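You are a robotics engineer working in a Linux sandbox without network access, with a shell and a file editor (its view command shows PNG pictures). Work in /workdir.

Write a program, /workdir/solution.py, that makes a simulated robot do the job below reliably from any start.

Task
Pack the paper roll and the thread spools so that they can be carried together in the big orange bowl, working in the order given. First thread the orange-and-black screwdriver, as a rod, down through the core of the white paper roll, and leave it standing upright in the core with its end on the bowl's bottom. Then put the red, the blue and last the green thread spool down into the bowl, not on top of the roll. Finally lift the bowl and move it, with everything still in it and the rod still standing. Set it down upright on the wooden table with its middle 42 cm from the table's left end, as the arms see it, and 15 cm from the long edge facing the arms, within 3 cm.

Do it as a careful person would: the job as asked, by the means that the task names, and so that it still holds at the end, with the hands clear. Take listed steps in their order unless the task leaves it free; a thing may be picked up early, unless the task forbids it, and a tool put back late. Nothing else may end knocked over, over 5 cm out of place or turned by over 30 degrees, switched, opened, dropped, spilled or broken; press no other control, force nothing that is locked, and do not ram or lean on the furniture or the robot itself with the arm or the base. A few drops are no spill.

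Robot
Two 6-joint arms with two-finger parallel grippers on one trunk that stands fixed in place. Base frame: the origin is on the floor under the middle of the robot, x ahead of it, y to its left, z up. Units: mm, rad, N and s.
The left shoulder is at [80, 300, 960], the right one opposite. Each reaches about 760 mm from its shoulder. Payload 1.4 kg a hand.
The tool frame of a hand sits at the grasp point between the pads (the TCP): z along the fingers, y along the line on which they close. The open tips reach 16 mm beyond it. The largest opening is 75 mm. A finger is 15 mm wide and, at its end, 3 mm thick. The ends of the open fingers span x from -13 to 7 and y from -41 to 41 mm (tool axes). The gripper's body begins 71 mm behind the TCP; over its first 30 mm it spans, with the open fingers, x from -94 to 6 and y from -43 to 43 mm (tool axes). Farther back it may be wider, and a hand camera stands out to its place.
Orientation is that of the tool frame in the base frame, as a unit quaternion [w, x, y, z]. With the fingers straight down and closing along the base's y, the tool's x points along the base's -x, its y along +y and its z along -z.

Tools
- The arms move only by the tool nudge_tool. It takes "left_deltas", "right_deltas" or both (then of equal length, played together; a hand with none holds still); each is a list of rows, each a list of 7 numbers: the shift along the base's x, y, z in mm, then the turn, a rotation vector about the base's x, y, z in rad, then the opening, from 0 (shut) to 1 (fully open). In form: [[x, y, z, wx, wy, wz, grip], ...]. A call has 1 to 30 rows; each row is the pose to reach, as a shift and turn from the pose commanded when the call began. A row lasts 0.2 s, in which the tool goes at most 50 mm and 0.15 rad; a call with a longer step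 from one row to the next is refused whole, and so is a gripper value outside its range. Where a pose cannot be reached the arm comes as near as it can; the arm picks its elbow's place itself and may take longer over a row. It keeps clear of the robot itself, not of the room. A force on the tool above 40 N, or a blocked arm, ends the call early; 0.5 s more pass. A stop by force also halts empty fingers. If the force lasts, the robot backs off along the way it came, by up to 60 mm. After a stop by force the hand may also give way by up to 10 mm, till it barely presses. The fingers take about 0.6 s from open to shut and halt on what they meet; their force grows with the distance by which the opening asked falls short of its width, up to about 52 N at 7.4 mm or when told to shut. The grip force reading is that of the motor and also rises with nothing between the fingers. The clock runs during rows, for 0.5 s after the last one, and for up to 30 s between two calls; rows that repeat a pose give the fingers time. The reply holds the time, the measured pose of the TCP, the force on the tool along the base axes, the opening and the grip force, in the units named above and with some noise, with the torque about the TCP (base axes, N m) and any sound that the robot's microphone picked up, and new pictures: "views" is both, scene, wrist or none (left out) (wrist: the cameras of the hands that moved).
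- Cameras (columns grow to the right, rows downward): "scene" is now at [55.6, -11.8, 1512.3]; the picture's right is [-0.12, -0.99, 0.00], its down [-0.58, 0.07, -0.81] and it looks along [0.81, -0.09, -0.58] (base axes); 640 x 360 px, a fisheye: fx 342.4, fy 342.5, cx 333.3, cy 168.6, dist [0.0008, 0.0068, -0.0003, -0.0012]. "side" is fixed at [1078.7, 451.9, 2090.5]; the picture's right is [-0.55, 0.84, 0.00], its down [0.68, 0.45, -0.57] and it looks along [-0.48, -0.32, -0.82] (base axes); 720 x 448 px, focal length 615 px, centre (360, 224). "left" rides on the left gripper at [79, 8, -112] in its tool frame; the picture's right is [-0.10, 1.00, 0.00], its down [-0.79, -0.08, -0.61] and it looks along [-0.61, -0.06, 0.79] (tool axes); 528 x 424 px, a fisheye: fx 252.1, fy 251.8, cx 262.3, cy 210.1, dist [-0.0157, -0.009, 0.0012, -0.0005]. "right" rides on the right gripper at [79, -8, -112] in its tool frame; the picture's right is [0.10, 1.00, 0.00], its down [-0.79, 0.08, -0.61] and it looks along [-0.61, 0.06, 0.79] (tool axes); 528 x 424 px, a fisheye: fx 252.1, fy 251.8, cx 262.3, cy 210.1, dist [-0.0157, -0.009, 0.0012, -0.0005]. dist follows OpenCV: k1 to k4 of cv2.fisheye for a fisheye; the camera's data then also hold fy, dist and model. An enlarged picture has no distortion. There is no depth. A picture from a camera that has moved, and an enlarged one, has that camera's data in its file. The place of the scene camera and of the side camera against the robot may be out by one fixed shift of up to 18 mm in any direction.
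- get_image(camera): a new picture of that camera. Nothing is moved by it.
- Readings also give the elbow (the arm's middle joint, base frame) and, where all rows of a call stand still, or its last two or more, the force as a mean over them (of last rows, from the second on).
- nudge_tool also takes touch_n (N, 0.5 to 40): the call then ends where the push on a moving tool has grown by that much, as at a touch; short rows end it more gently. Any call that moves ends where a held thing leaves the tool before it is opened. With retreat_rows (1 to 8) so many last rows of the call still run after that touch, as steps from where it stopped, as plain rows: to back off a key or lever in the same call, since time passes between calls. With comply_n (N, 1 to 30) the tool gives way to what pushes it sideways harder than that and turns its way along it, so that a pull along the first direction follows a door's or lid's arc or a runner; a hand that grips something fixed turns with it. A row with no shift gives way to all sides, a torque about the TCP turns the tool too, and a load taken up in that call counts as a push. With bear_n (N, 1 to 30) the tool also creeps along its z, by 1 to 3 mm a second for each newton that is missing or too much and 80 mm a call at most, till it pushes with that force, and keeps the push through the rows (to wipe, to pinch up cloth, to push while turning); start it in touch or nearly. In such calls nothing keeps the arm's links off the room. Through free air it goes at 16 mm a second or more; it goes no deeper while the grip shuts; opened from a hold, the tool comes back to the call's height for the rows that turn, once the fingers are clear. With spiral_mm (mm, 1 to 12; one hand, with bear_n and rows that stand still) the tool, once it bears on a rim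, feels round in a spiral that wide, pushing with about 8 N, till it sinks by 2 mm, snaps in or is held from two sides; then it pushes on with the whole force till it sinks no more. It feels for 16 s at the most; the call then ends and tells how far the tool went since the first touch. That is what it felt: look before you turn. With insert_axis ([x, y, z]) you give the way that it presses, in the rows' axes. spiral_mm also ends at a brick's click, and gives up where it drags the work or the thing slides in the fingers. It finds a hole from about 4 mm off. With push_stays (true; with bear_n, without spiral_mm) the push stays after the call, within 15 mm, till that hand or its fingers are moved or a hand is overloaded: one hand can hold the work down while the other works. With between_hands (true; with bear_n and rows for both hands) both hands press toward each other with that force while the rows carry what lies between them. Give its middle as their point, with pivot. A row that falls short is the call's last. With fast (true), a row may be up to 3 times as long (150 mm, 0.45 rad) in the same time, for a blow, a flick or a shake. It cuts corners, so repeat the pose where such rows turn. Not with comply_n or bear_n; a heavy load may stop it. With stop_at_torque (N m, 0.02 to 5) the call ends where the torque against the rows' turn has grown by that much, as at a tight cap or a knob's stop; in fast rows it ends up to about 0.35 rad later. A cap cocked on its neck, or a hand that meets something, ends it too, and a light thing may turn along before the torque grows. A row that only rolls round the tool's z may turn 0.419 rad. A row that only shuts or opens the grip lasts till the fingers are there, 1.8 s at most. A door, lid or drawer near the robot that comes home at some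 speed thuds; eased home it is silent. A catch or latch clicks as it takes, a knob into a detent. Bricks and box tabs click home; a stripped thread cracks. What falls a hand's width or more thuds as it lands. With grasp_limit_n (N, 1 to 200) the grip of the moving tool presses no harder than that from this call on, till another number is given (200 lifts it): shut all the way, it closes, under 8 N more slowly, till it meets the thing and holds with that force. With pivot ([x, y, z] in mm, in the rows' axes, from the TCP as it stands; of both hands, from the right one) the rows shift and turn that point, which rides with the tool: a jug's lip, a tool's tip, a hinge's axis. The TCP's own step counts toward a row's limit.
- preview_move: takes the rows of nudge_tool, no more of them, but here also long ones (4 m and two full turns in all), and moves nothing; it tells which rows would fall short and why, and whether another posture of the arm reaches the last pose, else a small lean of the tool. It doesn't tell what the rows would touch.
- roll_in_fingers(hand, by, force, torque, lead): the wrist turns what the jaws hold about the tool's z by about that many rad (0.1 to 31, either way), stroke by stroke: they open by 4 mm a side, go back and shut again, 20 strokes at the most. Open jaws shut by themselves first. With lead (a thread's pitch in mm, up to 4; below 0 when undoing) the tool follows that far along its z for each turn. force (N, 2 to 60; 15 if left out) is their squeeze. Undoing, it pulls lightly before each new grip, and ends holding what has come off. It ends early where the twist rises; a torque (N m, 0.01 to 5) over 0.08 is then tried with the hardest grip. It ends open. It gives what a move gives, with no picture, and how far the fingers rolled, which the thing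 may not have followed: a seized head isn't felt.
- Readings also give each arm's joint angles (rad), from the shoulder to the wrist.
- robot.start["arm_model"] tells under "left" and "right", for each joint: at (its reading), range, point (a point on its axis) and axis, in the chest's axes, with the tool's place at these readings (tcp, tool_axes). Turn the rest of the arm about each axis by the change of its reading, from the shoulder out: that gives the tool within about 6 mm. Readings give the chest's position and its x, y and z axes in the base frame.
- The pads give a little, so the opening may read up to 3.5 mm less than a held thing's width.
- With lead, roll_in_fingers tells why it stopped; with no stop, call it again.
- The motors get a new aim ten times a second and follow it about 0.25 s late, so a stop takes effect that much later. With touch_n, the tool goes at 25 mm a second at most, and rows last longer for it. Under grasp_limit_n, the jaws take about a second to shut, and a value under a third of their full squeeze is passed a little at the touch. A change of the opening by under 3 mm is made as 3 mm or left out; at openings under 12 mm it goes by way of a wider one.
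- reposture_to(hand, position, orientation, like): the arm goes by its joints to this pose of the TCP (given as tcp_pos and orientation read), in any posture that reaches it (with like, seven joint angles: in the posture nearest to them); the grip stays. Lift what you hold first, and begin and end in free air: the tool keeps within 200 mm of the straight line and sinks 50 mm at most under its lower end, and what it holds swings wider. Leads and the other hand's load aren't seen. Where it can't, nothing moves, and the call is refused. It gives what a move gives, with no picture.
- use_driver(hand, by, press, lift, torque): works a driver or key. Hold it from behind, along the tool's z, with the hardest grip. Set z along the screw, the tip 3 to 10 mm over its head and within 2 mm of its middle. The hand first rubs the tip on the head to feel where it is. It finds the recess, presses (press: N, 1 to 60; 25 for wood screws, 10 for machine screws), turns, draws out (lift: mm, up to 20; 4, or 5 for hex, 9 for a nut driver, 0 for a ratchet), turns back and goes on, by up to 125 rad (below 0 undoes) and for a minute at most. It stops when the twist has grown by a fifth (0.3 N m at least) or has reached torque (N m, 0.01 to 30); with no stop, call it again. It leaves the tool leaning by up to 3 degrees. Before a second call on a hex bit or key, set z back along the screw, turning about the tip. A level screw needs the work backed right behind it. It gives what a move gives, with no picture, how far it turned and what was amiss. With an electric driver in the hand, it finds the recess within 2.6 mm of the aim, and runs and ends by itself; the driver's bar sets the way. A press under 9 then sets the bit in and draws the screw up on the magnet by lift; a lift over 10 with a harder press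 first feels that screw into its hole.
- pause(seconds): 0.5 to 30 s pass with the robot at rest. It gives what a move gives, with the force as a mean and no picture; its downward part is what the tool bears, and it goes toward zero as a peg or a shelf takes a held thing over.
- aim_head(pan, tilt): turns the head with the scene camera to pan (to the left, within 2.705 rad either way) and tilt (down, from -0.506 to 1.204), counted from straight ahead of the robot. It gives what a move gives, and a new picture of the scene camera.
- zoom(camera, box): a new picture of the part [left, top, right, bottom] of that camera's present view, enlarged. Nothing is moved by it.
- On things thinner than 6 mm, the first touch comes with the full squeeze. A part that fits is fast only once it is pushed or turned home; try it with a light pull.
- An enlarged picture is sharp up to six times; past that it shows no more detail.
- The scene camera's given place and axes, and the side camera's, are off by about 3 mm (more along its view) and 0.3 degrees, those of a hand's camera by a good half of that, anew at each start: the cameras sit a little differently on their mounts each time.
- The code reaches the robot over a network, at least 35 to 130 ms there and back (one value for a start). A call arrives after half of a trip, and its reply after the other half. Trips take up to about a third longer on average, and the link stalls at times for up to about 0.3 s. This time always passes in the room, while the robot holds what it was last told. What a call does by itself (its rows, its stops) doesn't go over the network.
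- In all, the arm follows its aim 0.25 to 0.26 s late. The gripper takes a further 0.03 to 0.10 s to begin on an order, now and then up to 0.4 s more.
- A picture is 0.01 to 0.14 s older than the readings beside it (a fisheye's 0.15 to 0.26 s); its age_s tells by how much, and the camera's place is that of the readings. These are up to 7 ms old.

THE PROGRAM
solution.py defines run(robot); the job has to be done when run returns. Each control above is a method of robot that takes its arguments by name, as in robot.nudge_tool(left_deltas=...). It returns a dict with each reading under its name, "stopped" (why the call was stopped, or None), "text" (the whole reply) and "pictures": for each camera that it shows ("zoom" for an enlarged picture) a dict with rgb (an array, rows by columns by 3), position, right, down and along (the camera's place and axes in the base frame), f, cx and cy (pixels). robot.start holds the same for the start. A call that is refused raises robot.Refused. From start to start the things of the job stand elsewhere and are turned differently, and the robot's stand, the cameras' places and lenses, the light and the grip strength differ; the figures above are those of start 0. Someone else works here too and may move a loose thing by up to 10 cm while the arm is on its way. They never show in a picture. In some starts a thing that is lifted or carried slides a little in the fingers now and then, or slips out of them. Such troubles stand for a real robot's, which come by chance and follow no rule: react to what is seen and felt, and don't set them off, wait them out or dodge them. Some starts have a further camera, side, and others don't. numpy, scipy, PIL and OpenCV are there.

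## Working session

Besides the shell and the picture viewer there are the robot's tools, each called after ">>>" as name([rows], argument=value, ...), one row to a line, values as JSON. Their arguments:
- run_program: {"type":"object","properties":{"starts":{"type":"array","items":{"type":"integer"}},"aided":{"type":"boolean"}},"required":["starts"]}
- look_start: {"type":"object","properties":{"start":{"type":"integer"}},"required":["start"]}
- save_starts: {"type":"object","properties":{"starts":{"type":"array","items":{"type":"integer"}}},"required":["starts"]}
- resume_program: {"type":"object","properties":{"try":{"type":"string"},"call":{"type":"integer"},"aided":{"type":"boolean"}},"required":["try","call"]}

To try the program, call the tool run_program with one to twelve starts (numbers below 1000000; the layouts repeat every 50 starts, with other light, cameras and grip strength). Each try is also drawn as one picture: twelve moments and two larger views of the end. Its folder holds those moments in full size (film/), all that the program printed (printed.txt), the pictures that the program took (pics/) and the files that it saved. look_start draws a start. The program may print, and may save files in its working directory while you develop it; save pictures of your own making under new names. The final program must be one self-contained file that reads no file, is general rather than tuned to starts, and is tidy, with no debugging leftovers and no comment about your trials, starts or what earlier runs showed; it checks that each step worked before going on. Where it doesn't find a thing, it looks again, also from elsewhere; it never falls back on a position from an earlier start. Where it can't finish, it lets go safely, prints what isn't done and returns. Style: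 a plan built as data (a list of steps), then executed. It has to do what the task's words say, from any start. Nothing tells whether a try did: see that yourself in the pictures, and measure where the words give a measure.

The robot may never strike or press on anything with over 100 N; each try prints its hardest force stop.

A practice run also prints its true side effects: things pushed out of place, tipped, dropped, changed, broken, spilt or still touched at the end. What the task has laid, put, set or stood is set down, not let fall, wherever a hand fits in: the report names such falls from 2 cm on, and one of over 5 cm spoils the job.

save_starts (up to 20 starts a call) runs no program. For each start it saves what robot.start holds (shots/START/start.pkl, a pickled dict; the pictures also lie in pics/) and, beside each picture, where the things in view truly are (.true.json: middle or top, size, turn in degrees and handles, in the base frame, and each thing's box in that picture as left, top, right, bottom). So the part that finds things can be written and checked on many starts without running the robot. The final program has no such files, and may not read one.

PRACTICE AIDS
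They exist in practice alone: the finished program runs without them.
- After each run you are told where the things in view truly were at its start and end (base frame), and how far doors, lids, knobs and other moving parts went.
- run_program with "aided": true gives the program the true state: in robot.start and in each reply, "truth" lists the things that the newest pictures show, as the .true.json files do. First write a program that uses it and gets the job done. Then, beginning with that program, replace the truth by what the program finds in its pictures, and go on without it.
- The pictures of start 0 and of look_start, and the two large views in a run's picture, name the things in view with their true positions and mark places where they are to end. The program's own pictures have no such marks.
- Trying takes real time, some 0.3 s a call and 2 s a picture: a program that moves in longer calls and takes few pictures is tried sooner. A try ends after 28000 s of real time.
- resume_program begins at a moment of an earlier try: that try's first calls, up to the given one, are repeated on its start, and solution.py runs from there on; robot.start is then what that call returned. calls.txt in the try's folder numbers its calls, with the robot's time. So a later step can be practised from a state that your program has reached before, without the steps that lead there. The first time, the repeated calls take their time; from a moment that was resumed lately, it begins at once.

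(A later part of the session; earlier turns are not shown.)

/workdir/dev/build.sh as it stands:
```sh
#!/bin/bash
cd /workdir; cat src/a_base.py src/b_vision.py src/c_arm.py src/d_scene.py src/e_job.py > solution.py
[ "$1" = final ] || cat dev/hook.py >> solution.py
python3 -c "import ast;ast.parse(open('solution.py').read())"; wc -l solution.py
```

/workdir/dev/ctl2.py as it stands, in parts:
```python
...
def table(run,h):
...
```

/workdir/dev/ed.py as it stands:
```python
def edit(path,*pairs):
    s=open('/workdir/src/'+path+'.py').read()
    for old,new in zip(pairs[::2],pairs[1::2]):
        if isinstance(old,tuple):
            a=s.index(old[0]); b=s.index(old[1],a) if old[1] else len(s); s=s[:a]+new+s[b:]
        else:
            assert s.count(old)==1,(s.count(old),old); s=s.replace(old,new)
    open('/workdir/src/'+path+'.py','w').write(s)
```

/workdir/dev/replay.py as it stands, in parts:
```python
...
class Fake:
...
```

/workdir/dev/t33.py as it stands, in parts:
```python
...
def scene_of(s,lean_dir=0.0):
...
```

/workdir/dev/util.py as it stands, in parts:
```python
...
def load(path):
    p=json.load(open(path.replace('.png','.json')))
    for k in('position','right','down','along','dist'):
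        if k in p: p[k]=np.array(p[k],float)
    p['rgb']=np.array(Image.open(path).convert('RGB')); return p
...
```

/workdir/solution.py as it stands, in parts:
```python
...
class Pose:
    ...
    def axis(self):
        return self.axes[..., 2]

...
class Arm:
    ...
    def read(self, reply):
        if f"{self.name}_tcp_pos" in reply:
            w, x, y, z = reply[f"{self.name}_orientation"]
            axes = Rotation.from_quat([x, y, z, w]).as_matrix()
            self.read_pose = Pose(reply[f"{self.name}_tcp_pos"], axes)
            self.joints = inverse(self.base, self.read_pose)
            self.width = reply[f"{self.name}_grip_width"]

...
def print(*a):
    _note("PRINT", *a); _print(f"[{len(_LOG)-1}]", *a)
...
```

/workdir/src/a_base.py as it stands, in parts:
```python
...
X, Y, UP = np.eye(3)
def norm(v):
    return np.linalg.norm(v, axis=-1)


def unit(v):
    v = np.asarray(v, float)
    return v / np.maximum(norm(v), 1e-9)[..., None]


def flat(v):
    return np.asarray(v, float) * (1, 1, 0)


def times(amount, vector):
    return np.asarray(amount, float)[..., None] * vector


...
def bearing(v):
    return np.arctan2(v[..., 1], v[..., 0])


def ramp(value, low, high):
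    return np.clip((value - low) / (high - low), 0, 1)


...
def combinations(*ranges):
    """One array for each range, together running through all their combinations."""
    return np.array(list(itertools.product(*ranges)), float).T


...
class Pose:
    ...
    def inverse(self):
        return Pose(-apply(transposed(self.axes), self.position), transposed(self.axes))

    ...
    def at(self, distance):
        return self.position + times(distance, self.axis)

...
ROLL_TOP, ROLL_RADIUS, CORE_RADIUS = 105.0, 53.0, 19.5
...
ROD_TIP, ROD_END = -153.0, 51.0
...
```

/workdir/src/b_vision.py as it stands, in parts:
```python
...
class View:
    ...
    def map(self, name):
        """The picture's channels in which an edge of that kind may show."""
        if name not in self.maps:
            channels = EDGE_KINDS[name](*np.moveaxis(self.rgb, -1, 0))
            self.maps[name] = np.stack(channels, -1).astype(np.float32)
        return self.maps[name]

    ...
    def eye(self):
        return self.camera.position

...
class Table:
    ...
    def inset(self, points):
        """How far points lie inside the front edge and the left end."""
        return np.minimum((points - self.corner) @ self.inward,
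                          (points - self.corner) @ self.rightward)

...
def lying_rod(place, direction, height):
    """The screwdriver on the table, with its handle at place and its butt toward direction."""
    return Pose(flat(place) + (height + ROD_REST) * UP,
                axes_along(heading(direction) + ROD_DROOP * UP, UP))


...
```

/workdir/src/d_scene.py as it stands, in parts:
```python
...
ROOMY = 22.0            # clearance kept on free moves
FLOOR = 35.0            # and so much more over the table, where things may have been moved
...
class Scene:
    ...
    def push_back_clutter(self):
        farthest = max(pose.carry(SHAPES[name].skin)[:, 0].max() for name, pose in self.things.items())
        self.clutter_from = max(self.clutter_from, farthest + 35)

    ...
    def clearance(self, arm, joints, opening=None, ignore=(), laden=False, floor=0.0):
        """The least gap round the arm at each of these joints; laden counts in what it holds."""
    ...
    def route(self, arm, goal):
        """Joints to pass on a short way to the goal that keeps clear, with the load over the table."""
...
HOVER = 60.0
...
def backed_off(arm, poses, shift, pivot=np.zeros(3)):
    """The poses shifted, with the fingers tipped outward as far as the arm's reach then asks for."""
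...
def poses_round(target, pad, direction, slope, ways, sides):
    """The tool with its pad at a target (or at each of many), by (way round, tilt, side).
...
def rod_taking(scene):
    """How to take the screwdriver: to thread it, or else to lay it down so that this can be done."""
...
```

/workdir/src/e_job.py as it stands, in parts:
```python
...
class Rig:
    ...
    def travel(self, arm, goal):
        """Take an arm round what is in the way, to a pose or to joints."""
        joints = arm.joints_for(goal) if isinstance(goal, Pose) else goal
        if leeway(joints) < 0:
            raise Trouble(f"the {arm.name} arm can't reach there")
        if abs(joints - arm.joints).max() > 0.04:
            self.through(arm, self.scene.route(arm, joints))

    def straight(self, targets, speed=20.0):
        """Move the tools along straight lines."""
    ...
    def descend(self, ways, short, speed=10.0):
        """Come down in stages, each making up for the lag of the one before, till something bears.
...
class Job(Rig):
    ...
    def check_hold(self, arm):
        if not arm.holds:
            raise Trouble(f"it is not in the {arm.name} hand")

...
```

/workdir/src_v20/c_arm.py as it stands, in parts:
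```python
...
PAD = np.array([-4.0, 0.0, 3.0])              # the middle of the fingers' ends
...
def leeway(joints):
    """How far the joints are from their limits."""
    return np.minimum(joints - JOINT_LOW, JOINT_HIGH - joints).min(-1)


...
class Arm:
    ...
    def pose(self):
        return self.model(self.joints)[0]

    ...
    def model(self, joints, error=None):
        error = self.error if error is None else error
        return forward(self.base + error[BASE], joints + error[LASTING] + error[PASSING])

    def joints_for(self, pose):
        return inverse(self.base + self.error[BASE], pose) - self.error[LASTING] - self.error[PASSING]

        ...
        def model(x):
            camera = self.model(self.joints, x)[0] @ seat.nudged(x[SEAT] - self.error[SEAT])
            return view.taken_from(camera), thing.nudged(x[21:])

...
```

```bash
cd /workdir && cat > dev/t35.py <<'EOF'
import sys,pickle,types,io,contextlib,cv2,numpy as np
sys.path.insert(0,'/workdir/dev'); import replay as R
run=sys.argv[1]
L=pickle.load(open(run+'/log.pkl','rb')); M=types.ModuleType('sol'); sys.modules['sol']=M; G=M.__dict__
exec(compile(open(run+'/solution.py').read(),'sol','exec'),G); G['_KEEP']=True
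class Sink:
    def append(s,f): pass
G['_FITS']=Sink(); G['_pack']=lambda r:None
np.set_printoptions(precision=1,suppress=True)
ml=G['Job'].measure_load
def g(self,arm,*a):
    b=arm.hold; r=ml(self,arm,*a); h=arm.hold
    sys.stderr.write(f"{run[5:]} {len(G['_LOG'])-1} {arm.load} d {h.position-b.position} ang {np.arccos(min(1,abs(h.axis@b.axis))):.2f} now {h.position} w {arm.width}\n"); return r
G['Job'].measure_load=g
def stop(*a,**k): raise R.End()
G['Job'].carry_bowl=stop
try:
    with contextlib.redirect_stdout(io.StringIO()): G['run'](R.Fake(L,400))
except R.End: pass
EOF
(ls -d runs/029_start5[12568] runs/030_start62 runs/030_start73 runs/031_start101 runs/031_start112 runs/031_start81 runs/031_start88 runs/031_start76 | OMP_NUM_THREADS=1 timeout 560 xargs -P2 -I{} sh -c 'python3 dev/t35.py {} > /tmp/h/$(basename {}).m 2>&1'); cat /tmp/h/*.m; python3 - <<'EOF'
import glob,re
for f in sorted(glob.glob('/workdir/runs/029*/trace.txt')+glob.glob('/workdir/runs/03*/trace.txt')):
    seq=[]; on=False
    for l in open(f):
        m=re.search(r' w([0-9.]+)',l)
        if not m: continue
        if 'take>fingers' in l: on=True; seq=[float(m.group(1))]; who=l.split()[1]; n=l.split()[0]; continue
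        if on and 'fingers' in l:
            on=False
            if max(seq)-min(seq)>0.9: print(f[14:-10],n,who,seq)
        elif on and ((' r:' in l and ' r:' in '' ) or True): 
            if 'face_rod' not in l: seq.append(float(m.group(1)))
EOF
```

```text
029_start51 68 screwdriver d [ 5.3 -0.2  3.1] ang 0.04 now [-0.9 -0.2  7.4] w 32.0
029_start51 95 red d [0.2 0.9 0. ] ang 0.01 now [14.2  0.9 20.8] w 28.9
029_start51 131 blue d [-0.5  0.7 -0.6] ang 0.01 now [11.1  0.7 17.4] w 28.8
029_start51 160 green d [-0.5 -0.2  1.5] ang 0.00 now [10.5 -0.2 19.7] w 28.7
029_start52 69 screwdriver d [1.8 2.2 4.2] ang 0.02 now [-2.6  2.2  9.8] w 31.9
029_start52 98 red d [0.2 2.1 0.8] ang 0.02 now [10.7  2.1 24.8] w 28.2
029_start52 126 blue d [ 0.5  2.1 -1.1] ang 0.01 now [ 9.   2.1 19.7] w 28.8
029_start52 156 green d [-0.6  0.9  1.5] ang 0.01 now [ 9.   0.9 24.2] w 28.8
029_start55 67 screwdriver d [-3.4  1.1 -0.7] ang 0.03 now [-7.7  1.1  1.5] w 33.0
029_start55 96 red d [ 1.2 -0.7 -1.5] ang 0.01 now [ 8.8 -0.7 20.3] w 28.6
029_start55 124 blue d [ 0.2 -0.1 -0.8] ang 0.01 now [12.3 -0.1 20.2] w 28.8
029_start55 153 green d [-1.1 -0.6  1.3] ang 0.01 now [ 8.9 -0.6 22.9] w 28.8
029_start56 98 screwdriver d [ 4.7 -0.   3.2] ang 0.02 now [-2.3 -0.   9.3] w 32.3
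029_start56 136 red d [ 2.  -0.7 -2.4] ang 0.01 now [12.6 -0.7 17. ] w 29.0
029_start56 165 blue d [-0.7 -0.2  2.1] ang 0.01 now [ 8.2 -0.2 19.7] w 28.7
029_start56 194 green d [-0.8 -0.4  1.7] ang 0.01 now [12.2 -0.4 21. ] w 28.1
029_start58 71 screwdriver d [5.  1.8 2.8] ang 0.01 now [-0.8  1.8 10.9] w 33.1
029_start58 113 red d [-0.4  0.4  0. ] ang 0.01 now [12.3  0.4 17.4] w 28.5
029_start58 140 blue d [-0.2  0.7  1.1] ang 0.01 now [ 7.3  0.7 18.7] w 28.5
029_start58 169 green d [-1.   0.   1.9] ang 0.02 now [ 7.3  0.  22.1] w 28.5
030_start62 153 screwdriver d [6.  4.9 2.9] ang 0.02 now [1.1 4.9 7. ] w 31.6
030_start62 181 red d [-0.4 -0.3  0.8] ang 0.01 now [12.5 -0.3 18.2] w 28.5
030_start62 211 blue d [-0.1  0.4  0.7] ang 0.01 now [12.5  0.4 19.8] w 28.8
030_start62 246 green d [-3.6 -0.3  8.5] ang 0.15 now [ 7.8 -0.3 26.6] w 28.2
030_start62 248 green d [-0.5 -0.1  0.8] ang 0.01 now [ 7.3 -0.4 27.4] w 28.2
030_start73 70 screwdriver d [2.2 3.5 2.7] ang 0.03 now [-3.7  3.5  9.5] w 32.8
030_start73 98 red d [1.3 0.5 0.9] ang 0.01 now [13.7  0.5 21. ] w 28.3
030_start73 128 blue d [-3.3  1.1 -0.7] ang 0.01 now [ 9.6  1.1 18.4] w 28.9
030_start73 157 green d [ 0.2 -0.8 -0.1] ang 0.01 now [ 9.9 -0.8 20.8] w 28.6
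031_start101 109 screwdriver d [ 8.5 -2.8  5.1] ang 0.01 now [ 1.5 -2.8 11.6] w 32.1
031_start101 136 red d [-1.7 -1.5  1.2] ang 0.01 now [12.3 -1.5 20.6] w 28.9
031_start101 170 blue d [-0.6  0.1 -3.4] ang 0.00 now [ 6.1  0.1 14.3] w 28.9
031_start101 199 green d [-2.   0.4 -0.5] ang 0.02 now [13.   0.4 17.8] w 28.6
031_start112 99 screwdriver d [-0.   4.1  1.3] ang 0.03 now [-2.8  4.1  3.9] w 32.1
031_start112 132 red d [-0.2 -0.8  0.3] ang 0.01 now [13.1 -0.8 18.1] w 28.6
031_start112 162 blue d [-0.1 -1.2  0.9] ang 0.01 now [10.3 -1.2 17.3] w 28.2
031_start112 193 green d [-0.7 -0.6 -1.2] ang 0.02 now [12.6 -0.6 13.8] w 28.8
031_start76 70 screwdriver d [1.8 2.3 1.7] ang 0.03 now [-3.9  2.3  8.4] w 33.5
031_start76 98 red d [ 0.3  1.3 -0.3] ang 0.01 now [ 8.3  1.3 15.9] w 28.1
031_start76 131 blue d [-1.   0.1 -4.3] ang 0.02 now [11.2  0.1 19.3] w 28.4
031_start76 158 green d [-1.9 -0.3 -0.3] ang 0.15 now [ 4.  -0.3 13.6] w 28.4
031_start76 161 green d [-0.2 -0.2 -5.2] ang 0.30 now [ 3.8 -0.5  8.4] w 28.4
031_start76 164 green d [-0.5 -0.   0.3] ang 0.00 now [ 3.4 -0.6  8.6] w 28.4
031_start81 82 screwdriver d [ 3.9 -0.6  4.6] ang 0.01 now [-1.2 -0.6  9.3] w 33.3
031_start81 118 red d [-0.5 -1.2 -1.5] ang 0.01 now [13.4 -1.2 18.6] w 28.1
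031_start81 145 blue d [-1.7 -1.2 -1.7] ang 0.02 now [11.8 -1.2 18.2] w 29.1
031_start81 196 green d [-1.4 -0.6 -1.2] ang 0.01 now [ 7.7 -0.6 14.3] w 28.7
031_start88 71 screwdriver d [ 1.5 -0.7  2. ] ang 0.02 now [-2.  -0.7  3.4] w 32.4
031_start88 99 red d [ 0.8 -0.8  0.1] ang 0.01 now [15.2 -0.8 21.7] w 28.6
031_start88 127 blue d [-1.4 -0.7 -1. ] ang 0.01 now [ 9.9 -0.7 17.4] w 29.2
031_start88 164 green d [ 0.4  0.3 -0.3] ang 0.01 now [18.5  0.3 18.4] w 29.2
029_start55 [44] thread_rod>take>fingers [33.0, 0.0]
029_start56 [64] thread_rod>take>fingers [33.3, 33.3, 33.3, 74.9, 33.0, 33.0, 33.0, 33.0, 33.0, 33.0]
029_start58 [95] pack_spool>take>fingers [28.5, 0.0]
030_start62 [43] thread_rod>take>fingers [32.5, 0.0]
030_start62 [97] thread_rod>take>fingers [31.6, 0.0]
030_start62 [112] thread_rod>take>fingers [32.5, 0.0]
030_start63 [65] thread_rod>take>fingers [32.8, 32.8, 32.0, 32.0, 31.7, 31.7, 31.7, 31.7, 31.7, 31.7]
030_start65 [62] thread_rod>take>fingers [32.6, 32.2, 31.7, 31.7, 31.7, 31.7, 31.7, 31.7, 31.7, 31.7]
031_start101 [41] thread_rod>take>fingers [32.7, 0.0]
031_start101 [54] thread_rod>take>fingers [32.7, 0.0]
031_start101 [68] thread_rod>take>fingers [32.7, 0.0]
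031_start112 [43] thread_rod>take>fingers [32.8, 0.0]
031_start112 [57] thread_rod>take>fingers [33.2, 0.0]
031_start81 [42] thread_rod>take>fingers [32.8, 32.8, 0.0]
031_start86 [43] thread_rod>take>fingers [32.8, 31.3, 31.3, 31.3, 31.3, 31.3, 31.3]
032_start85 [42] thread_rod>take>fingers [33.3, 33.3, 0.0]
```

```bash
cd /workdir && cat dev/mc.py | head -60; grep -n "PAD\|TIP_GAP\|HOVER\|FLOOR\b" src/*.py | grep -v BOWL_FLOOR
```

```text
# Monte Carlo of planning for things moved or dropped
import sys; _a=sys.argv; sys.argv=sys.argv[:1]; __name__='x'; exec(open('dev/tp.py').read()); sys.argv=_a
mode,seed,n=sys.argv[1],int(sys.argv[2]),int(sys.argv[3]); rng=np.random.default_rng(seed); ok=0
for k in range(n):
    s=int(rng.integers(40))
    try: sc=world(s,rng)
    except KeyError: continue
    name='screwdriver' if 'rod' in mode else ['red','blue','green'][rng.integers(3)]
    p0=sc.loose.pop(name)
    if name!='screwdriver': sc.loose.pop('screwdriver')
    while True:
        p=p0+rng.uniform(50,100 if 'move' in mode else 200)*heading(rng.uniform(0,7))
        if mode=='droprod': p=lying_rod(p.position,rng.uniform(0,7),900.)
        if mode=='dropspool': p=Pose(flat(p.position)+915*UP,axes_along(heading(rng.uniform(0,7))))
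        pts=p.carry(SHAPES[name].skin); cf=sc.clutter_from; sc.clutter_from=2000; d=sc.distance(pts,('table',)).min(); sc.clutter_from=cf
        if d>(10 if 'move' in mode else 1) and sc.table.inset(p.position)>10 and pts[:,0].max()<sc.bowl.position[0]+150: break
    sc.loose[name]=p; sc.push_back_clutter(); t0=time.time()
    rel=p.position-sc.bowl.position; tag=f"{s} {name[:3]} at {p.position[:2].round()} r{norm(rel[:2]):.0f} az{np.degrees(bearing(rel)):.0f} ax{np.degrees(bearing(p.axis)):.0f}"
    try:
        t=rod_taking(sc) if name=='screwdriver' else spool_taking(sc,name); arm=t.arm; hold=pinched(t.pose.inverse@p); st=(p.local(t.pose.position))[2]
        info=f"{arm.name} op{t.opening:.0f} st{st:.0f} {tilts(t.pose)} {'lay' if t.laying else ''}"
        arm.opening=t.opening; j=arm.joints_for(way_down(arm,t.pose,HOVER)); sc.route(arm,j)
        g=min(sc.clearance(arm,arm.joints_for(way_down(arm,t.pose,[60.,45,30,16])),ignore=('table',name)))
        arm.load,arm.hold=name,hold; sc.loose.pop(name); arm.opening=0; arm.joints=arm.joints_for(backed_off(arm,t.pose,HOVER*UP))
        if t.laying: sc.route(arm,arm.joints_for(backed_off(arm,t.laying,HOVER*UP)))
        if name!='screwdriver':
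            arm.width=44 if t.opening==64 else 28.5; w=spool_placing(sc,arm); sc.route(arm,arm.joints_for(w[0])); sp=sc.bowl.inverse@w[-1]@hold; info+=f" h{sp.position[2]:.0f} lean{sp.lean:.1f}"
        ok+=1
        if t.opening!=56 or g<3 or arm.name!=('right' if name=='screwdriver' else 'left') or mode=='dropspool': print('   ',tag,info,f'gap{g:.0f} {time.time()-t0:.0f}s',flush=True)
    except Trouble as e: print('FAIL',tag,e,flush=True)
print(mode,ok,n)
src/c_arm.py:13:PAD = np.array([-4.0, 0.0, 3.0])              # the middle of the fingers' ends
src/d_scene.py:4:FLOOR = 35.0            # and so much more over the table, where things may have been moved
src/d_scene.py:81:            gaps = self.clearance(arm, joints, laden=True, floor=FLOOR)
src/d_scene.py:133:HOVER = 60.0
src/d_scene.py:134:TIP_GAP = 2.5           # between the fingers' ends and the table
src/d_scene.py:135:SPOOL_PAD = np.array([-1.5, 0.0, 6.0])  # a spool held so near the fingers' ends goes deepest
src/d_scene.py:142:SPOOL_HOVER = 150.0     # height of a spool's middle before it goes down into the bowl
src/d_scene.py:187:    held_back = np.maximum(scene.table.height + TIP_GAP - lowest, 0)
src/d_scene.py:197:    for gap in (HOVER, HOVER / 2):
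src/d_scene.py:217:    return poses_round(rod.at(station), PAD, bearing(rod.axis), slope, all_round(2), sides)
src/d_scene.py:230:        poses = poses_round(spool.position + above * UP, SPOOL_PAD, 0.0, 0.0, ways, sides)
src/d_scene.py:374:    rises = (SPOOL_HOVER - spool[..., 2]) * (1, 0.7, 0.45, 0.25, 0.1, 0, 0)
src/d_scene.py:417:        middle = PAD - times(depth / np.cos(tilt - 0.39), unit((0.38, 0, 0.92)))
src/d_scene.py:421:        for moved in (way_down(arm, start, HOVER), start + 35 * UP,
src/e_job.py:316:        self.travel(arm, way_down(arm, grasp, HOVER))
src/e_job.py:330:        self.straight({arm: backed_off(arm, arm.pose, (ROLL_TOP + 10 if in_bowl else HOVER) * UP)})
src/e_job.py:340:        self.straight({arm: way_down(arm, arm.pose, HOVER) for arm in arms}, 12)
src/e_job.py:344:        self.travel(arm, backed_off(arm, pose, HOVER * UP))
src/e_job.py:346:        self.descend({arm: backed_off(arm, pose, times([25, 10, 3, -1], UP))}, HOVER)
src/e_job.py:546:            self.travel(arm, way_down(arm, scene.bowl @ hold, HOVER))
```

```bash
cd /workdir && cp -r src src_v21 && python3 - <<'EOF'
import sys; sys.path.insert(0,'/workdir/dev')
from ed import edit
edit('d_scene',
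'''FLOOR = 35.0            # and so much more over the table, where things may have been moved
''','''HOVER = 60.0            # and over the table, where things may have been moved
LOW_HOVER = 35.0        # the screwdriver is carried lower, so that it stays on the table should it slip
''',
'''def between(start, stop, count):
    return start + times(np.linspace(0, 1, count), stop - start)
''','''def between(start, stop, count):
    return start + times(np.linspace(0, 1, count), stop - start)


def hover(arm):
    return LOW_HOVER if arm.load == "screwdriver" else HOVER
''',
'laden=True, floor=FLOOR)','laden=True, floor=hover(arm) - ROOMY - 3)',
'''HOVER = 60.0
TIP_GAP = 2.5           # between the fingers' ends and the table
''','''ROD_PAD = np.array([-4.0, 0.0, 0.0])    # the screwdriver is held as deep as the table allows
''',
'np.maximum(scene.table.height + TIP_GAP - lowest, 0)','np.maximum(scene.table.height - lowest, 0)',
'poses_round(rod.at(station), PAD,','poses_round(rod.at(station), ROD_PAD,',
'''        again += norm(laid.position - lying.position) / 300 - ramp(scene.table.inset(laid.position), 40, 70)
        usable = np.isfinite(again) | (np.arange(len(again)) == 0)
        laid, again = laid[usable], again[usable] + 1
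''','''        again += norm(laid.position - lying.position) / 300
        again += 1.5 * (1 - ramp(scene.table.inset(laid.position), 40, 120))
        usable = np.isfinite(again) | (np.arange(len(again)) == 0)
        laid, again = laid[usable], again[usable]
''')
edit('e_job',
'''        self.straight({arm: backed_off(arm, arm.pose, (ROLL_TOP + 10 if in_bowl else HOVER) * UP)})''',
'''        self.straight({arm: backed_off(arm, arm.pose, (ROLL_TOP + 10 if in_bowl else hover(arm)) * UP)})''',
'''        self.travel(arm, backed_off(arm, pose, HOVER * UP))
        self.check_hold(arm)
        self.descend({arm: backed_off(arm, pose, times([25, 10, 3, -1], UP))}, HOVER)''',
'''        self.travel(arm, backed_off(arm, pose, hover(arm) * UP))
        self.check_hold(arm)
        self.descend({arm: backed_off(arm, pose, times([25, 10, 3, -1], UP))}, HOVER)''')
EOF
dev/build.sh; cat > dev/t36.py <<'EOF'
import sys; sys.path.insert(0,'/workdir/dev')
from t33 import *
def rodscene(s):
    t=json.load(open(glob.glob(f'/workdir/shots/{s}/pics/*scene*.true.json')[0])); d={x['name']:x for x in t['things']}
    sc=scene_of(s); del sc.packed['screwdriver']; r=d['cross screwdriver']
    c=np.array(r['centre']); h=np.array(r['handles'][0]); sc.loose['screwdriver']=lying_rod(c+51*unit(flat(h-c)),bearing(h-c),900.); sc.push_back_clutter(); return sc
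for s in map(int,sys.argv[1:]):
    try: sc=rodscene(s)
    except KeyError: continue
    out=[]; t0=time.process_time()
    for _ in range(3):
        rod=sc.loose['screwdriver']; out.append(f"in{sc.table.inset(rod.position):.0f}/{sc.table.inset(rod.at(ROD_TIP)):.0f} y{rod.position[1]:.0f}")
        try: tk=rod_taking(sc)
        except Trouble as e: out.append(str(e)); break
        hold=tk.pose.inverse@rod; out.append(f"[{tk.arm.name[0]} op{tk.opening} h{hold.position.round()} side{tk.pose.axes[2,1]:.1f}]")
        if not tk.laying: break
        a=tk.arm; a.load,a.hold,a.opening='screwdriver',hold,0; del sc.loose['screwdriver']
        hv=G['hover'](a) if 'hover' in G else 60
        a.joints=a.joints_for(backed_off(a,tk.pose,hv*UP))
        try:
            r=sc.route(a,a.joints_for(backed_off(a,tk.laying,hv*UP))); P=np.concatenate([between(x,y,20) for x,y in zip(r,r[1:])]); p=(a.model(P)[0]@hold).position
            out.append(f"n{len(r)} top{p[:,2].max()-915:.0f} in{sc.table.inset(p).min():.0f}")
        except Trouble as e: out.append(str(e))
        a.load=None; a.joints=a.parking; sc.loose['screwdriver']=lying_rod((tk.laying@hold).position,bearing((tk.laying@hold).axis),900.)
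    print(s,' '.join(out),f"{time.process_time()-t0:.0f}s",flush=True)
EOF
OMP_NUM_THREADS=1 timeout 550 python3 dev/t36.py $(seq 0 19) > /tmp/a.txt 2>&1 & OMP_NUM_THREADS=1 timeout 550 python3 dev/t36.py $(seq 20 39) > /tmp/b.txt 2>&1; wait; cat /tmp/a.txt /tmp/b.txt
```

```text
2102 solution.py
0 in210/58 y-211 [r op56 h[-3. -0.  3.] side0.0] n3 top68 in90 in90/76 y-265 [r op56 h[-4.  0.  0.] side0.0] 13s
1 in192/42 y-322 [r op56 h[-3.  0.  3.] side0.0] n3 top43 in90 in90/102 y-335 [r op56 h[-5.  0.  3.] side0.1] 9s
2 in203/222 y-266 [r op56 h[-4.  0.  6.] side0.2] n3 top56 in102 in140/211 y-335 [r op56 h[-4. -0.  0.] side0.0] 10s
3 in167/33 y-404 [r op56 h[-3.  0.  2.] side0.0] n2 top38 in140 in140/175 y-405 [r op56 h[-5.  0.  2.] side0.1] 9s
4 in27/175 y-263 [r op56 h[-4. -0.  2.] side-0.0] n2 top39 in27 in115/186 y-265 [r op56 h[-4.  0.  0.] side0.0] 15s
5 in68/139 y-270 [r op56 h[-5.  0.  3.] side-0.1] 1s
6 in129/-24 y-332 [r op56 h[-4.  0.  2.] side0.0] n2 top39 in90 in90/54 y-405 [r op56 h[-5.  0.  3.] side-0.1] 5s
7 in172/325 y-261 [r op56 h[-3.  0.  2.] side-0.0] n2 top36 in140 in140/200 y-300 [r op56 h[-4.  0.  0.] side0.0] 13s
8 in175/44 y-292 [r op56 h[-3. -0.  3.] side0.0] n3 top51 in90 in90/90 y-300 [r op56 h[-5.  0.  3.] side0.1] 9s
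9 in97/159 y-387 [r op56 h[-4.  0.  0.] side0.0] 1s
10 in144/55 y-308 [r op56 h[-3.  0.  2.] side0.0] n2 top38 in116 in140/164 y-370 [r op56 h[-5.  0.  2.] side0.1] 10s
11 in67/29 y-361 [r op56 h[-5.  0.  4.] side0.1] n3 top111 in47 in115/164 y-335 [r op56 h[-4. -0.  0.] side0.0] 8s
12 in151/49 y-346 [r op56 h[-2.  0.  3.] side0.0] n3 top91 in115 in115/164 y-440 [r op56 h[-5.  0.  2.] side0.1] 7s
13 in167/200 y-445 [r op56 h[-4. -0.  6.] side-0.2] n3 top134 in105 in115/142 y-405 [r op56 h[-4. -0.  0.] side0.0] 6s
14 in157/26 y-276 [r op56 h[-4. -0.  4.] side0.1] n2 top38 in115 in115/115 y-300 [r op56 h[-5.  0.  3.] side0.1] 11s
15 in133/-20 y-316 [r op56 h[-4.  0.  2.] side0.0] n3 top46 in129 in140/164 y-370 [r op56 h[-5.  0.  2.] side0.1] 8s
16 in22/36 y-344 [r op56 h[-5.  0.  3.] side0.1] 0s
17 in97/78 y-423 [r op56 h[-4.  0.  0.] side0.0] 1s
18 in150/129 y-295 [r op56 h[-4.  0.  0.] side-0.0] n2 top38 in140 in140/116 y-370 [r op56 h[-5.  0.  2.] side-0.1] 9s
19 in119/265 y-328 [r op56 h[-2.  0.  2.] side-0.0] n3 top68 in115 in115/164 y-335 [r op56 h[-4.  0.  0.] side0.0] 8s
20 in119/125 y-395 [r op56 h[-7.  0.  4.] side0.2] 1s
21 in84/237 y-270 [r op56 h[-2.  0.  2.] side-0.0] n3 top57 in84 in140/210 y-335 [r op56 h[-4.  0.  0.] side0.0] 9s
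22 in128/280 y-171 [r op56 h[-3.  0.  5.] side0.1] n2 top36 in115 in115/186 y-265 [r op56 h[-4.  0.  0.] side0.0] 14s
23 in192/60 y-336 [r op56 h[-2. -0.  3.] side0.0] n3 top72 in90 in90/114 y-370 [r op56 h[-5.  0.  3.] side0.1] 7s
24 in180/33 y-352 [r op56 h[-3.  0.  2.] side0.0] n3 top70 in91 in115/164 y-440 [r op56 h[-5. -0.  2.] side0.1] 6s
25 in286/145 y-236 [r op56 h[-2.  0.  3.] side0.0] n3 top67 in115 in115/86 y-230 [r op56 h[-4.  0.  0.] side0.0] 18s
26 in107/-15 y-398 [r op56 h[-4.  0.  2.] side0.0] n2 top39 in82 in90/54 y-405 [r op56 h[-5.  0.  3.] side-0.1] 5s
27 in130/82 y-281 [r op56 h[-4.  0.  0.] side-0.0] n3 top69 in64 in115/115 y-300 [r op56 h[-5.  0.  3.] side0.1] 14s
28 in180/37 y-224 [r op56 h[-3.  0.  3.] side0.0] n3 top43 in90 in90/66 y-230 [r op56 h[-5.  0.  3.] side0.1] 11s
29 in34/162 y-343 [r op56 h[-4. -0.  2.] side-0.0] n2 top39 in34 in115/197 y-370 [r op56 h[-4.  0.  0.] side0.0] 11s
30 in193/58 y-291 [r op56 h[-3.  0.  3.] side0.0] n3 top42 in90 in90/114 y-370 [r op56 h[-5.  0.  3.] side0.1] 7s
31 in226/79 y-372 [r op56 h[-2.  0.  3.] side0.0] n3 top70 in90 in90/114 y-370 [r op56 h[-5.  0.  3.] side0.1] 6s
32 in128/275 y-145 [r op56 h[-2.  0.  2.] side-0.0] n3 top47 in128 in140/179 y-230 [r op56 h[-4.  0.  0.] side0.0] 10s
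33 in127/148 y-341 [r op56 h[-5.  0.  3.] side-0.1] 1s
34 in184/79 y-214 [r op56 h[-2. -0.  3.] side0.0] n3 top88 in90 in90/66 y-230 [r op56 h[-5.  0.  3.] side0.1] 10s
35 in191/83 y-301 [r op56 h[-2.  0.  3.] side0.0] n3 top84 in90 in90/114 y-370 [r op56 h[-5.  0.  3.] side0.1] 7s
36 in97/248 y-469 [r op56 h[-2.  0.  2.] side-0.0] n3 top96 in85 in115/121 y-475 [r op56 h[-4.  0.  0.] side0.0] 5s
37 in145/104 y-264 [r op56 h[-4. -0.  0.] side-0.0] n2 top38 in90 in90/78 y-335 [r op56 h[-5.  0.  3.] side-0.1] 7s
38 in82/160 y-399 [r op56 h[-3. -0.  2.] side-0.0] n3 top60 in82 in115/195 y-370 [r op56 h[-4. -0.  0.] side0.0] 5s
39 in126/-26 y-232 [r op56 h[-4.  0.  2.] side0.0] n2 top36 in114 in115/115 y-300 [r op56 h[-5.  0.  3.] side0.1] 12s
```

```bash
cd /workdir && python3 - <<'EOF'
import sys; sys.path.insert(0,'/workdir/dev')
from ed import edit
edit('d_scene',
'''                raised = end_poses + combinations((0, -50, -120), (0,), (30, 70, 130, 200)).T[:, None]
                tries = np.r_[arm.joints_for(raised).reshape(-1, 6),
                              between(*ends, 250) + self.random.normal(0, scatter, (250, 6))]
''','''                raised = end_poses + combinations((0, -50, -120), (0,), (30, 70, 130, 200)).T[:, None]
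                arched = arm.model(between(*ends, 9)[1:-1])[0] + times([[6], [14], [25], [40]], UP)
                tries = np.r_[arm.joints_for(raised).reshape(-1, 6), arm.joints_for(arched).reshape(-1, 6),
                              between(*ends, 250) + self.random.normal(0, scatter, (250, 6))]
''')
EOF
OMP_NUM_THREADS=1 timeout 550 python3 dev/t36.py 0 2 8 11 12 13 19 21 23 24  > /tmp/a.txt 2>&1 & OMP_NUM_THREADS=1 timeout 550 python3 dev/t36.py 25 27 31 34 35 36 38 > /tmp/b.txt 2>&1; wait; cat /tmp/a.txt /tmp/b.txt
```

```text
0 in210/58 y-211 [r op56 h[-3. -0.  3.] side0.0] n3 top39 in90 in90/76 y-265 [r op56 h[-4.  0.  0.] side0.0] 13s
2 in203/222 y-266 [r op56 h[-4.  0.  6.] side0.2] n3 top56 in102 in140/211 y-335 [r op56 h[-4. -0.  0.] side0.0] 10s
8 in175/44 y-292 [r op56 h[-3. -0.  3.] side0.0] n3 top48 in90 in90/90 y-300 [r op56 h[-5.  0.  3.] side0.1] 10s
11 in67/29 y-361 [r op56 h[-5.  0.  4.] side0.1] n3 top111 in47 in115/164 y-335 [r op56 h[-4. -0.  0.] side0.0] 8s
12 in151/49 y-346 [r op56 h[-2.  0.  3.] side0.0] n3 top91 in115 in115/164 y-440 [r op56 h[-5.  0.  2.] side0.1] 7s
13 in167/200 y-445 [r op56 h[-4. -0.  6.] side-0.2] n3 top134 in105 in115/142 y-405 [r op56 h[-4. -0.  0.] side0.0] 6s
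19 in119/265 y-328 [r op56 h[-2.  0.  2.] side-0.0] n3 top54 in115 in115/164 y-335 [r op56 h[-4.  0.  0.] side0.0] 8s
21 in84/237 y-270 [r op56 h[-2.  0.  2.] side-0.0] n3 top57 in84 in140/210 y-335 [r op56 h[-4.  0.  0.] side0.0] 10s
23 in192/60 y-336 [r op56 h[-2. -0.  3.] side0.0] n3 top38 in90 in90/114 y-370 [r op56 h[-5.  0.  3.] side0.1] 8s
24 in180/33 y-352 [r op56 h[-3.  0.  2.] side0.0] n3 top70 in91 in115/164 y-440 [r op56 h[-5. -0.  2.] side0.1] 5s
25 in286/145 y-236 [r op56 h[-2.  0.  3.] side0.0] n3 top47 in115 in115/86 y-230 [r op56 h[-4.  0.  0.] side0.0] 19s
27 in130/82 y-281 [r op56 h[-4.  0.  0.] side-0.0] n3 top69 in64 in115/115 y-300 [r op56 h[-5.  0.  3.] side0.1] 15s
31 in226/79 y-372 [r op56 h[-2.  0.  3.] side0.0] n3 top46 in90 in90/114 y-370 [r op56 h[-5.  0.  3.] side0.1] 7s
34 in184/79 y-214 [r op56 h[-2. -0.  3.] side0.0] n3 top88 in90 in90/66 y-230 [r op56 h[-5.  0.  3.] side0.1] 11s
35 in191/83 y-301 [r op56 h[-2.  0.  3.] side0.0] n3 top84 in90 in90/114 y-370 [r op56 h[-5.  0.  3.] side0.1] 7s
36 in97/248 y-469 [r op56 h[-2.  0.  2.] side-0.0] n3 top96 in85 in115/121 y-475 [r op56 h[-4.  0.  0.] side0.0] 5s
38 in82/160 y-399 [r op56 h[-3. -0.  2.] side-0.0] n3 top50 in78 in115/195 y-370 [r op56 h[-4. -0.  0.] side0.0] 6s
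```

```bash
cd /workdir && cat > dev/t37.py <<'EOF'
import sys; A=sys.argv[1:]; sys.argv=sys.argv[:1]; exec(open('/workdir/dev/t36.py').read())
for s in map(int,A):
    sc=rodscene(s); rod=sc.loose['screwdriver']; tk=rod_taking(sc); hold=tk.pose.inverse@rod
    a=tk.arm; a.load,a.hold,a.opening='screwdriver',hold,0; del sc.loose['screwdriver']
    a.joints=a.joints_for(backed_off(a,tk.pose,35*UP)); goal=a.joints_for(backed_off(a,tk.laying,35*UP))
    P=between(a.joints,goal,9); R=a.model(P)[0]@hold
    print(s,a.joints,goal); print(' h',R.position[:,2]-915,'\n tip',R.at(ROD_TIP)[:,2]-900,'\n dir',bearing(R.axis),'\n all',sc.clearance(a,P,laden=True,floor=10),'\n notable',sc.clearance(a,P,laden=True,ignore=('table',)),'\n nobowl',sc.clearance(a,P,laden=True,ignore=('table','bowl','roll')))
EOF
OMP_NUM_THREADS=1 timeout 550 python3 dev/t37.py 35 12 13 36 11 34
```

```text
35 [-0.08  0.89  0.69  1.15  0.41  0.78] [-0.04  0.64  1.08  1.39 -0.56 -1.71]
 h [35.57 31.06 28.99 28.26 28.15 28.49 29.69 32.64 38.48] 
 tip [39.71 53.2  68.4  79.93 84.19 80.18 69.6  56.4  45.84] 
 dir [ 0.79  0.47  0.16 -0.18 -0.51 -0.85 -1.16 -1.45 -1.73] 
 all [24.09 17.67 11.32  7.62  6.44  7.78 11.81 18.78 27.24] 
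 notable [40.76 47.36 58.72 66.01 73.73 69.62 45.38 31.76 33.28] 
 nobowl [ 40.76  47.36  58.72  66.01  73.73  81.86  90.41  99.35 108.66]
12 [-0.2   0.52  1.3   1.02  0.47  0.97] [-0.2   0.61  1.14  1.37 -0.56 -1.71]
 h [35.5  30.93 29.08 28.54 28.4  28.48 29.34 32.18 38.48] 
 tip [42.86 58.61 76.25 89.18 93.1  87.02 73.37 57.4  45.84] 
 dir [ 0.84  0.51  0.17 -0.2  -0.57 -0.94 -1.28 -1.6  -1.9 ] 
 all [24.17 16.16  9.58  5.84  4.6   6.2  10.49 17.95 27.24] 
 notable [53.15 61.1  73.95 80.29 78.62 70.03 40.3  24.4  32.29] 
 nobowl [140.21 139.8  139.27 138.85 138.54 138.34 138.25 138.26 138.37]
13 [-0.18  0.92  0.63  1.33 -0.06  1.55] [-0.33  0.91  0.63  1.51  0.1  -1.07]
 h [35.57 30.85 27.12 24.77 23.98 24.7  26.69 29.53 32.69] 
 tip [42.34 52.43 60.33 64.94 65.76 62.92 57.13 49.6  41.8 ] 
 dir [-1.79 -2.12 -2.46 -2.8   3.13  2.78  2.43  2.09  1.75] 
 all [24.3  17.56 10.88  6.89  5.89  7.75 11.92 17.53 22.19] 
 notable [58.26 55.59 34.31 22.99 23.71 37.05 62.71 86.1  90.83] 
 nobowl [58.26 55.59 34.31 22.99 23.71 37.05 62.71 86.1  90.83]
36 [-0.4   0.31  1.72  0.38  0.17  0.18] [-0.19  0.77  0.94  1.22 -0.72 -1.26]
 h [35.5  31.11 28.   26.05 25.25 25.63 27.33 30.54 35.5 ] 
 tip [42.86 26.37 13.35  4.84  1.58  3.94 11.9  25.1  42.86] 
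 dir [2.98 2.8  2.62 2.44 2.25 2.07 1.9  1.75 1.61] 
 all [24.17 14.41  1.67 -6.64 -9.83 -7.53  0.25 13.15 24.17] 
 notable [37.32 42.27 52.55 67.19 85.03 93.88 77.11 66.03 61.15] 
 nobowl [ 37.32  42.27  52.55  67.19  85.03 104.76 100.42  89.67  80.42]
11 [-0.3   0.67  1.07  1.4   0.18 -1.01] [ 0.06  0.7   1.02  1.38 -0.14  1.84]
 h [35.5  31.28 27.77 25.49 24.73 25.46 27.37 29.92 32.45] 
 tip [42.86 27.6  14.72  6.77  5.06  9.5  18.59 29.75 39.81] 
 dir [-1.32 -0.93 -0.53 -0.12  0.29  0.7   1.11  1.5   1.9 ] 
 all [24.17 15.61 11.45  7.61  6.64  5.91  6.78 17.36 21.21] 
 notable [100.11 125.28 119.2  114.05 109.84 106.59 104.31  97.41  72.73] 
 nobowl [132.28 125.28 119.2  114.05 109.84 106.59 104.31 103.   102.68]
34 [0.1  0.88 0.72 1.11 0.35 0.64] [ 0.28  0.64  1.08  1.39 -0.56 -1.71]
 h [35.5  31.46 29.44 28.57 28.35 28.68 29.96 32.92 38.48] 
 tip [42.86 55.57 68.77 78.16 81.08 76.94 67.31 55.49 45.84] 
 dir [ 0.81  0.53  0.25 -0.05 -0.35 -0.64 -0.92 -1.17 -1.41] 
 all [24.17 17.56 11.77  8.41  7.4   8.79 12.7  19.36 24.42] 
 notable [67.19 67.26 69.88 70.05 66.84 63.05 64.18 43.15 24.42] 
 nobowl [ 88.49  96.38 107.48 116.66 126.46 136.84 147.77 159.23 171.17]
```

```bash
cd /workdir && python3 - <<'EOF'
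import sys; sys.path.insert(0,'/workdir/dev')
from ed import edit
edit('d_scene',
'''                arched = arm.model(between(*ends, 9)[1:-1])[0] + times([[6], [14], [25], [40]], UP)
                tries = np.r_[arm.joints_for(raised).reshape(-1, 6), arm.joints_for(arched).reshape(-1, 6),
                              between(*ends, 250) + self.random.normal(0, scatter, (250, 6))]
                tries = tries[leeway(tries) > 0.08]
''','''                tries = np.r_[arm.joints_for(raised).reshape(-1, 6),
                              between(*ends, 250) + self.random.normal(0, scatter, (250, 6))]
                arched = between(*ends, 7)[1:-1] - times([[0.02], [0.04], [0.06], [0.09]], SHOULDER_ALONE)
                tries = np.r_[tries[leeway(tries) > 0.08], arched[leeway(arched) > 0]]
''')
edit('c_arm','''SHOULDER_OUT,''' + ''' UPPER_ARM, WRIST_LINK =''','''SHOULDER_ALONE = np.eye(6)[1]
SHOULDER_OUT, UPPER_ARM, WRIST_LINK =''')
EOF
OMP_NUM_THREADS=1 timeout 550 python3 dev/t36.py 0 2 8 11 12 13 19 21 23 24  > /tmp/a.txt 2>&1 & OMP_NUM_THREADS=1 timeout 550 python3 dev/t36.py 25 27 31 34 35 36 38 > /tmp/b.txt 2>&1; wait; cat /tmp/a.txt /tmp/b.txt
```

```text
0 in210/58 y-211 [r op56 h[-3. -0.  3.] side0.0] n3 top41 in90 in90/76 y-265 [r op56 h[-4.  0.  0.] side0.0] 13s
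2 in203/222 y-266 [r op56 h[-4.  0.  6.] side0.2] n3 top56 in102 in140/211 y-335 [r op56 h[-4. -0.  0.] side0.0] 10s
8 in175/44 y-292 [r op56 h[-3. -0.  3.] side0.0] n3 top53 in90 in90/90 y-300 [r op56 h[-5.  0.  3.] side0.1] 10s
11 in67/29 y-361 [r op56 h[-5.  0.  4.] side0.1] n3 top111 in47 in115/164 y-335 [r op56 h[-4. -0.  0.] side0.0] 9s
12 in151/49 y-346 [r op56 h[-2.  0.  3.] side0.0] n3 top91 in115 in115/164 y-440 [r op56 h[-5.  0.  2.] side0.1] 8s
13 in167/200 y-445 [r op56 h[-4. -0.  6.] side-0.2] n3 top74 in106 in115/142 y-405 [r op56 h[-4. -0.  0.] side0.0] 7s
19 in119/265 y-328 [r op56 h[-2.  0.  2.] side-0.0] n3 top46 in115 in115/164 y-335 [r op56 h[-4.  0.  0.] side0.0] 8s
21 in84/237 y-270 [r op56 h[-2.  0.  2.] side-0.0] n3 top57 in84 in140/210 y-335 [r op56 h[-4.  0.  0.] side0.0] 9s
23 in192/60 y-336 [r op56 h[-2. -0.  3.] side0.0] n3 top42 in90 in90/114 y-370 [r op56 h[-5.  0.  3.] side0.1] 8s
24 in180/33 y-352 [r op56 h[-3.  0.  2.] side0.0] n3 top70 in91 in115/164 y-440 [r op56 h[-5. -0.  2.] side0.1] 6s
25 in286/145 y-236 [r op56 h[-2.  0.  3.] side0.0] n3 top49 in115 in115/86 y-230 [r op56 h[-4.  0.  0.] side0.0] 18s
27 in130/82 y-281 [r op56 h[-4.  0.  0.] side-0.0] n3 top69 in64 in115/115 y-300 [r op56 h[-5.  0.  3.] side0.1] 15s
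31 in226/79 y-372 [r op56 h[-2.  0.  3.] side0.0] n3 top51 in90 in90/114 y-370 [r op56 h[-5.  0.  3.] side0.1] 7s
34 in184/79 y-214 [r op56 h[-2. -0.  3.] side0.0] n3 top88 in90 in90/66 y-230 [r op56 h[-5.  0.  3.] side0.1] 10s
35 in191/83 y-301 [r op56 h[-2.  0.  3.] side0.0] n3 top74 in90 in90/114 y-370 [r op56 h[-5.  0.  3.] side0.1] 8s
36 in97/248 y-469 [r op56 h[-2.  0.  2.] side-0.0] n3 top67 in97 in115/121 y-475 [r op56 h[-4.  0.  0.] side0.0] 5s
38 in82/160 y-399 [r op56 h[-3. -0.  2.] side-0.0] n3 top45 in78 in115/195 y-370 [r op56 h[-4. -0.  0.] side0.0] 6s
```

```bash
cd /workdir && ls && cat dev/build.sh && wc -l src/*.py && diff -r src_v21 src
```

```text
dev
pics
runs
shots
solution.py
src
src_v0
src_v14
src_v17
src_v18
src_v19
src_v20
src_v21
start0
#!/bin/bash
cd /workdir; cat src/a_base.py src/b_vision.py src/c_arm.py src/d_scene.py src/e_job.py > solution.py
[ "$1" = final ] || cat dev/hook.py >> solution.py
python3 -c "import ast;ast.parse(open('solution.py').read())"; wc -l solution.py
  219 src/a_base.py
  563 src/b_vision.py
  195 src/c_arm.py
  435 src/d_scene.py
  630 src/e_job.py
 2042 total
diff -r src_v21/c_arm.py src/c_arm.py
5a6
> SHOULDER_ALONE = np.eye(6)[1]
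diff -r src_v21/d_scene.py src/d_scene.py
4c4,5
< FLOOR = 35.0            # and so much more over the table, where things may have been moved
---
> HOVER = 60.0            # and over the table, where things may have been moved
> LOW_HOVER = 35.0        # the screwdriver is carried lower, so that it stays on the table should it slip
13a15,18
> def hover(arm):
>     return LOW_HOVER if arm.load == "screwdriver" else HOVER
> 
> 
81c86
<             gaps = self.clearance(arm, joints, laden=True, floor=FLOOR)
---
>             gaps = self.clearance(arm, joints, laden=True, floor=hover(arm) - ROOMY - 3)
99c104,105
<                 tries = tries[leeway(tries) > 0.08]
---
>                 arched = between(*ends, 7)[1:-1] - times([[0.02], [0.04], [0.06], [0.09]], SHOULDER_ALONE)
>                 tries = np.r_[tries[leeway(tries) > 0.08], arched[leeway(arched) > 0]]
133,134c139
< HOVER = 60.0
< TIP_GAP = 2.5           # between the fingers' ends and the table
---
> ROD_PAD = np.array([-4.0, 0.0, 0.0])    # the screwdriver is held as deep as the table allows
187c192
<     held_back = np.maximum(scene.table.height + TIP_GAP - lowest, 0)
---
>     held_back = np.maximum(scene.table.height - lowest, 0)
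217c222
<     return poses_round(rod.at(station), PAD, bearing(rod.axis), slope, all_round(2), sides)
---
>     return poses_round(rod.at(station), ROD_PAD, bearing(rod.axis), slope, all_round(2), sides)
336c341,342
<         again += norm(laid.position - lying.position) / 300 - ramp(scene.table.inset(laid.position), 40, 70)
---
>         again += norm(laid.position - lying.position) / 300
>         again += 1.5 * (1 - ramp(scene.table.inset(laid.position), 40, 120))
338c344
<         laid, again = laid[usable], again[usable] + 1
---
>         laid, again = laid[usable], again[usable]
diff -r src_v21/e_job.py src/e_job.py
330c330
<         self.straight({arm: backed_off(arm, arm.pose, (ROLL_TOP + 10 if in_bowl else HOVER) * UP)})
---
>         self.straight({arm: backed_off(arm, arm.pose, (ROLL_TOP + 10 if in_bowl else hover(arm)) * UP)})
344c344
<         self.travel(arm, backed_off(arm, pose, HOVER * UP))
---
>         self.travel(arm, backed_off(arm, pose, hover(arm) * UP))
```

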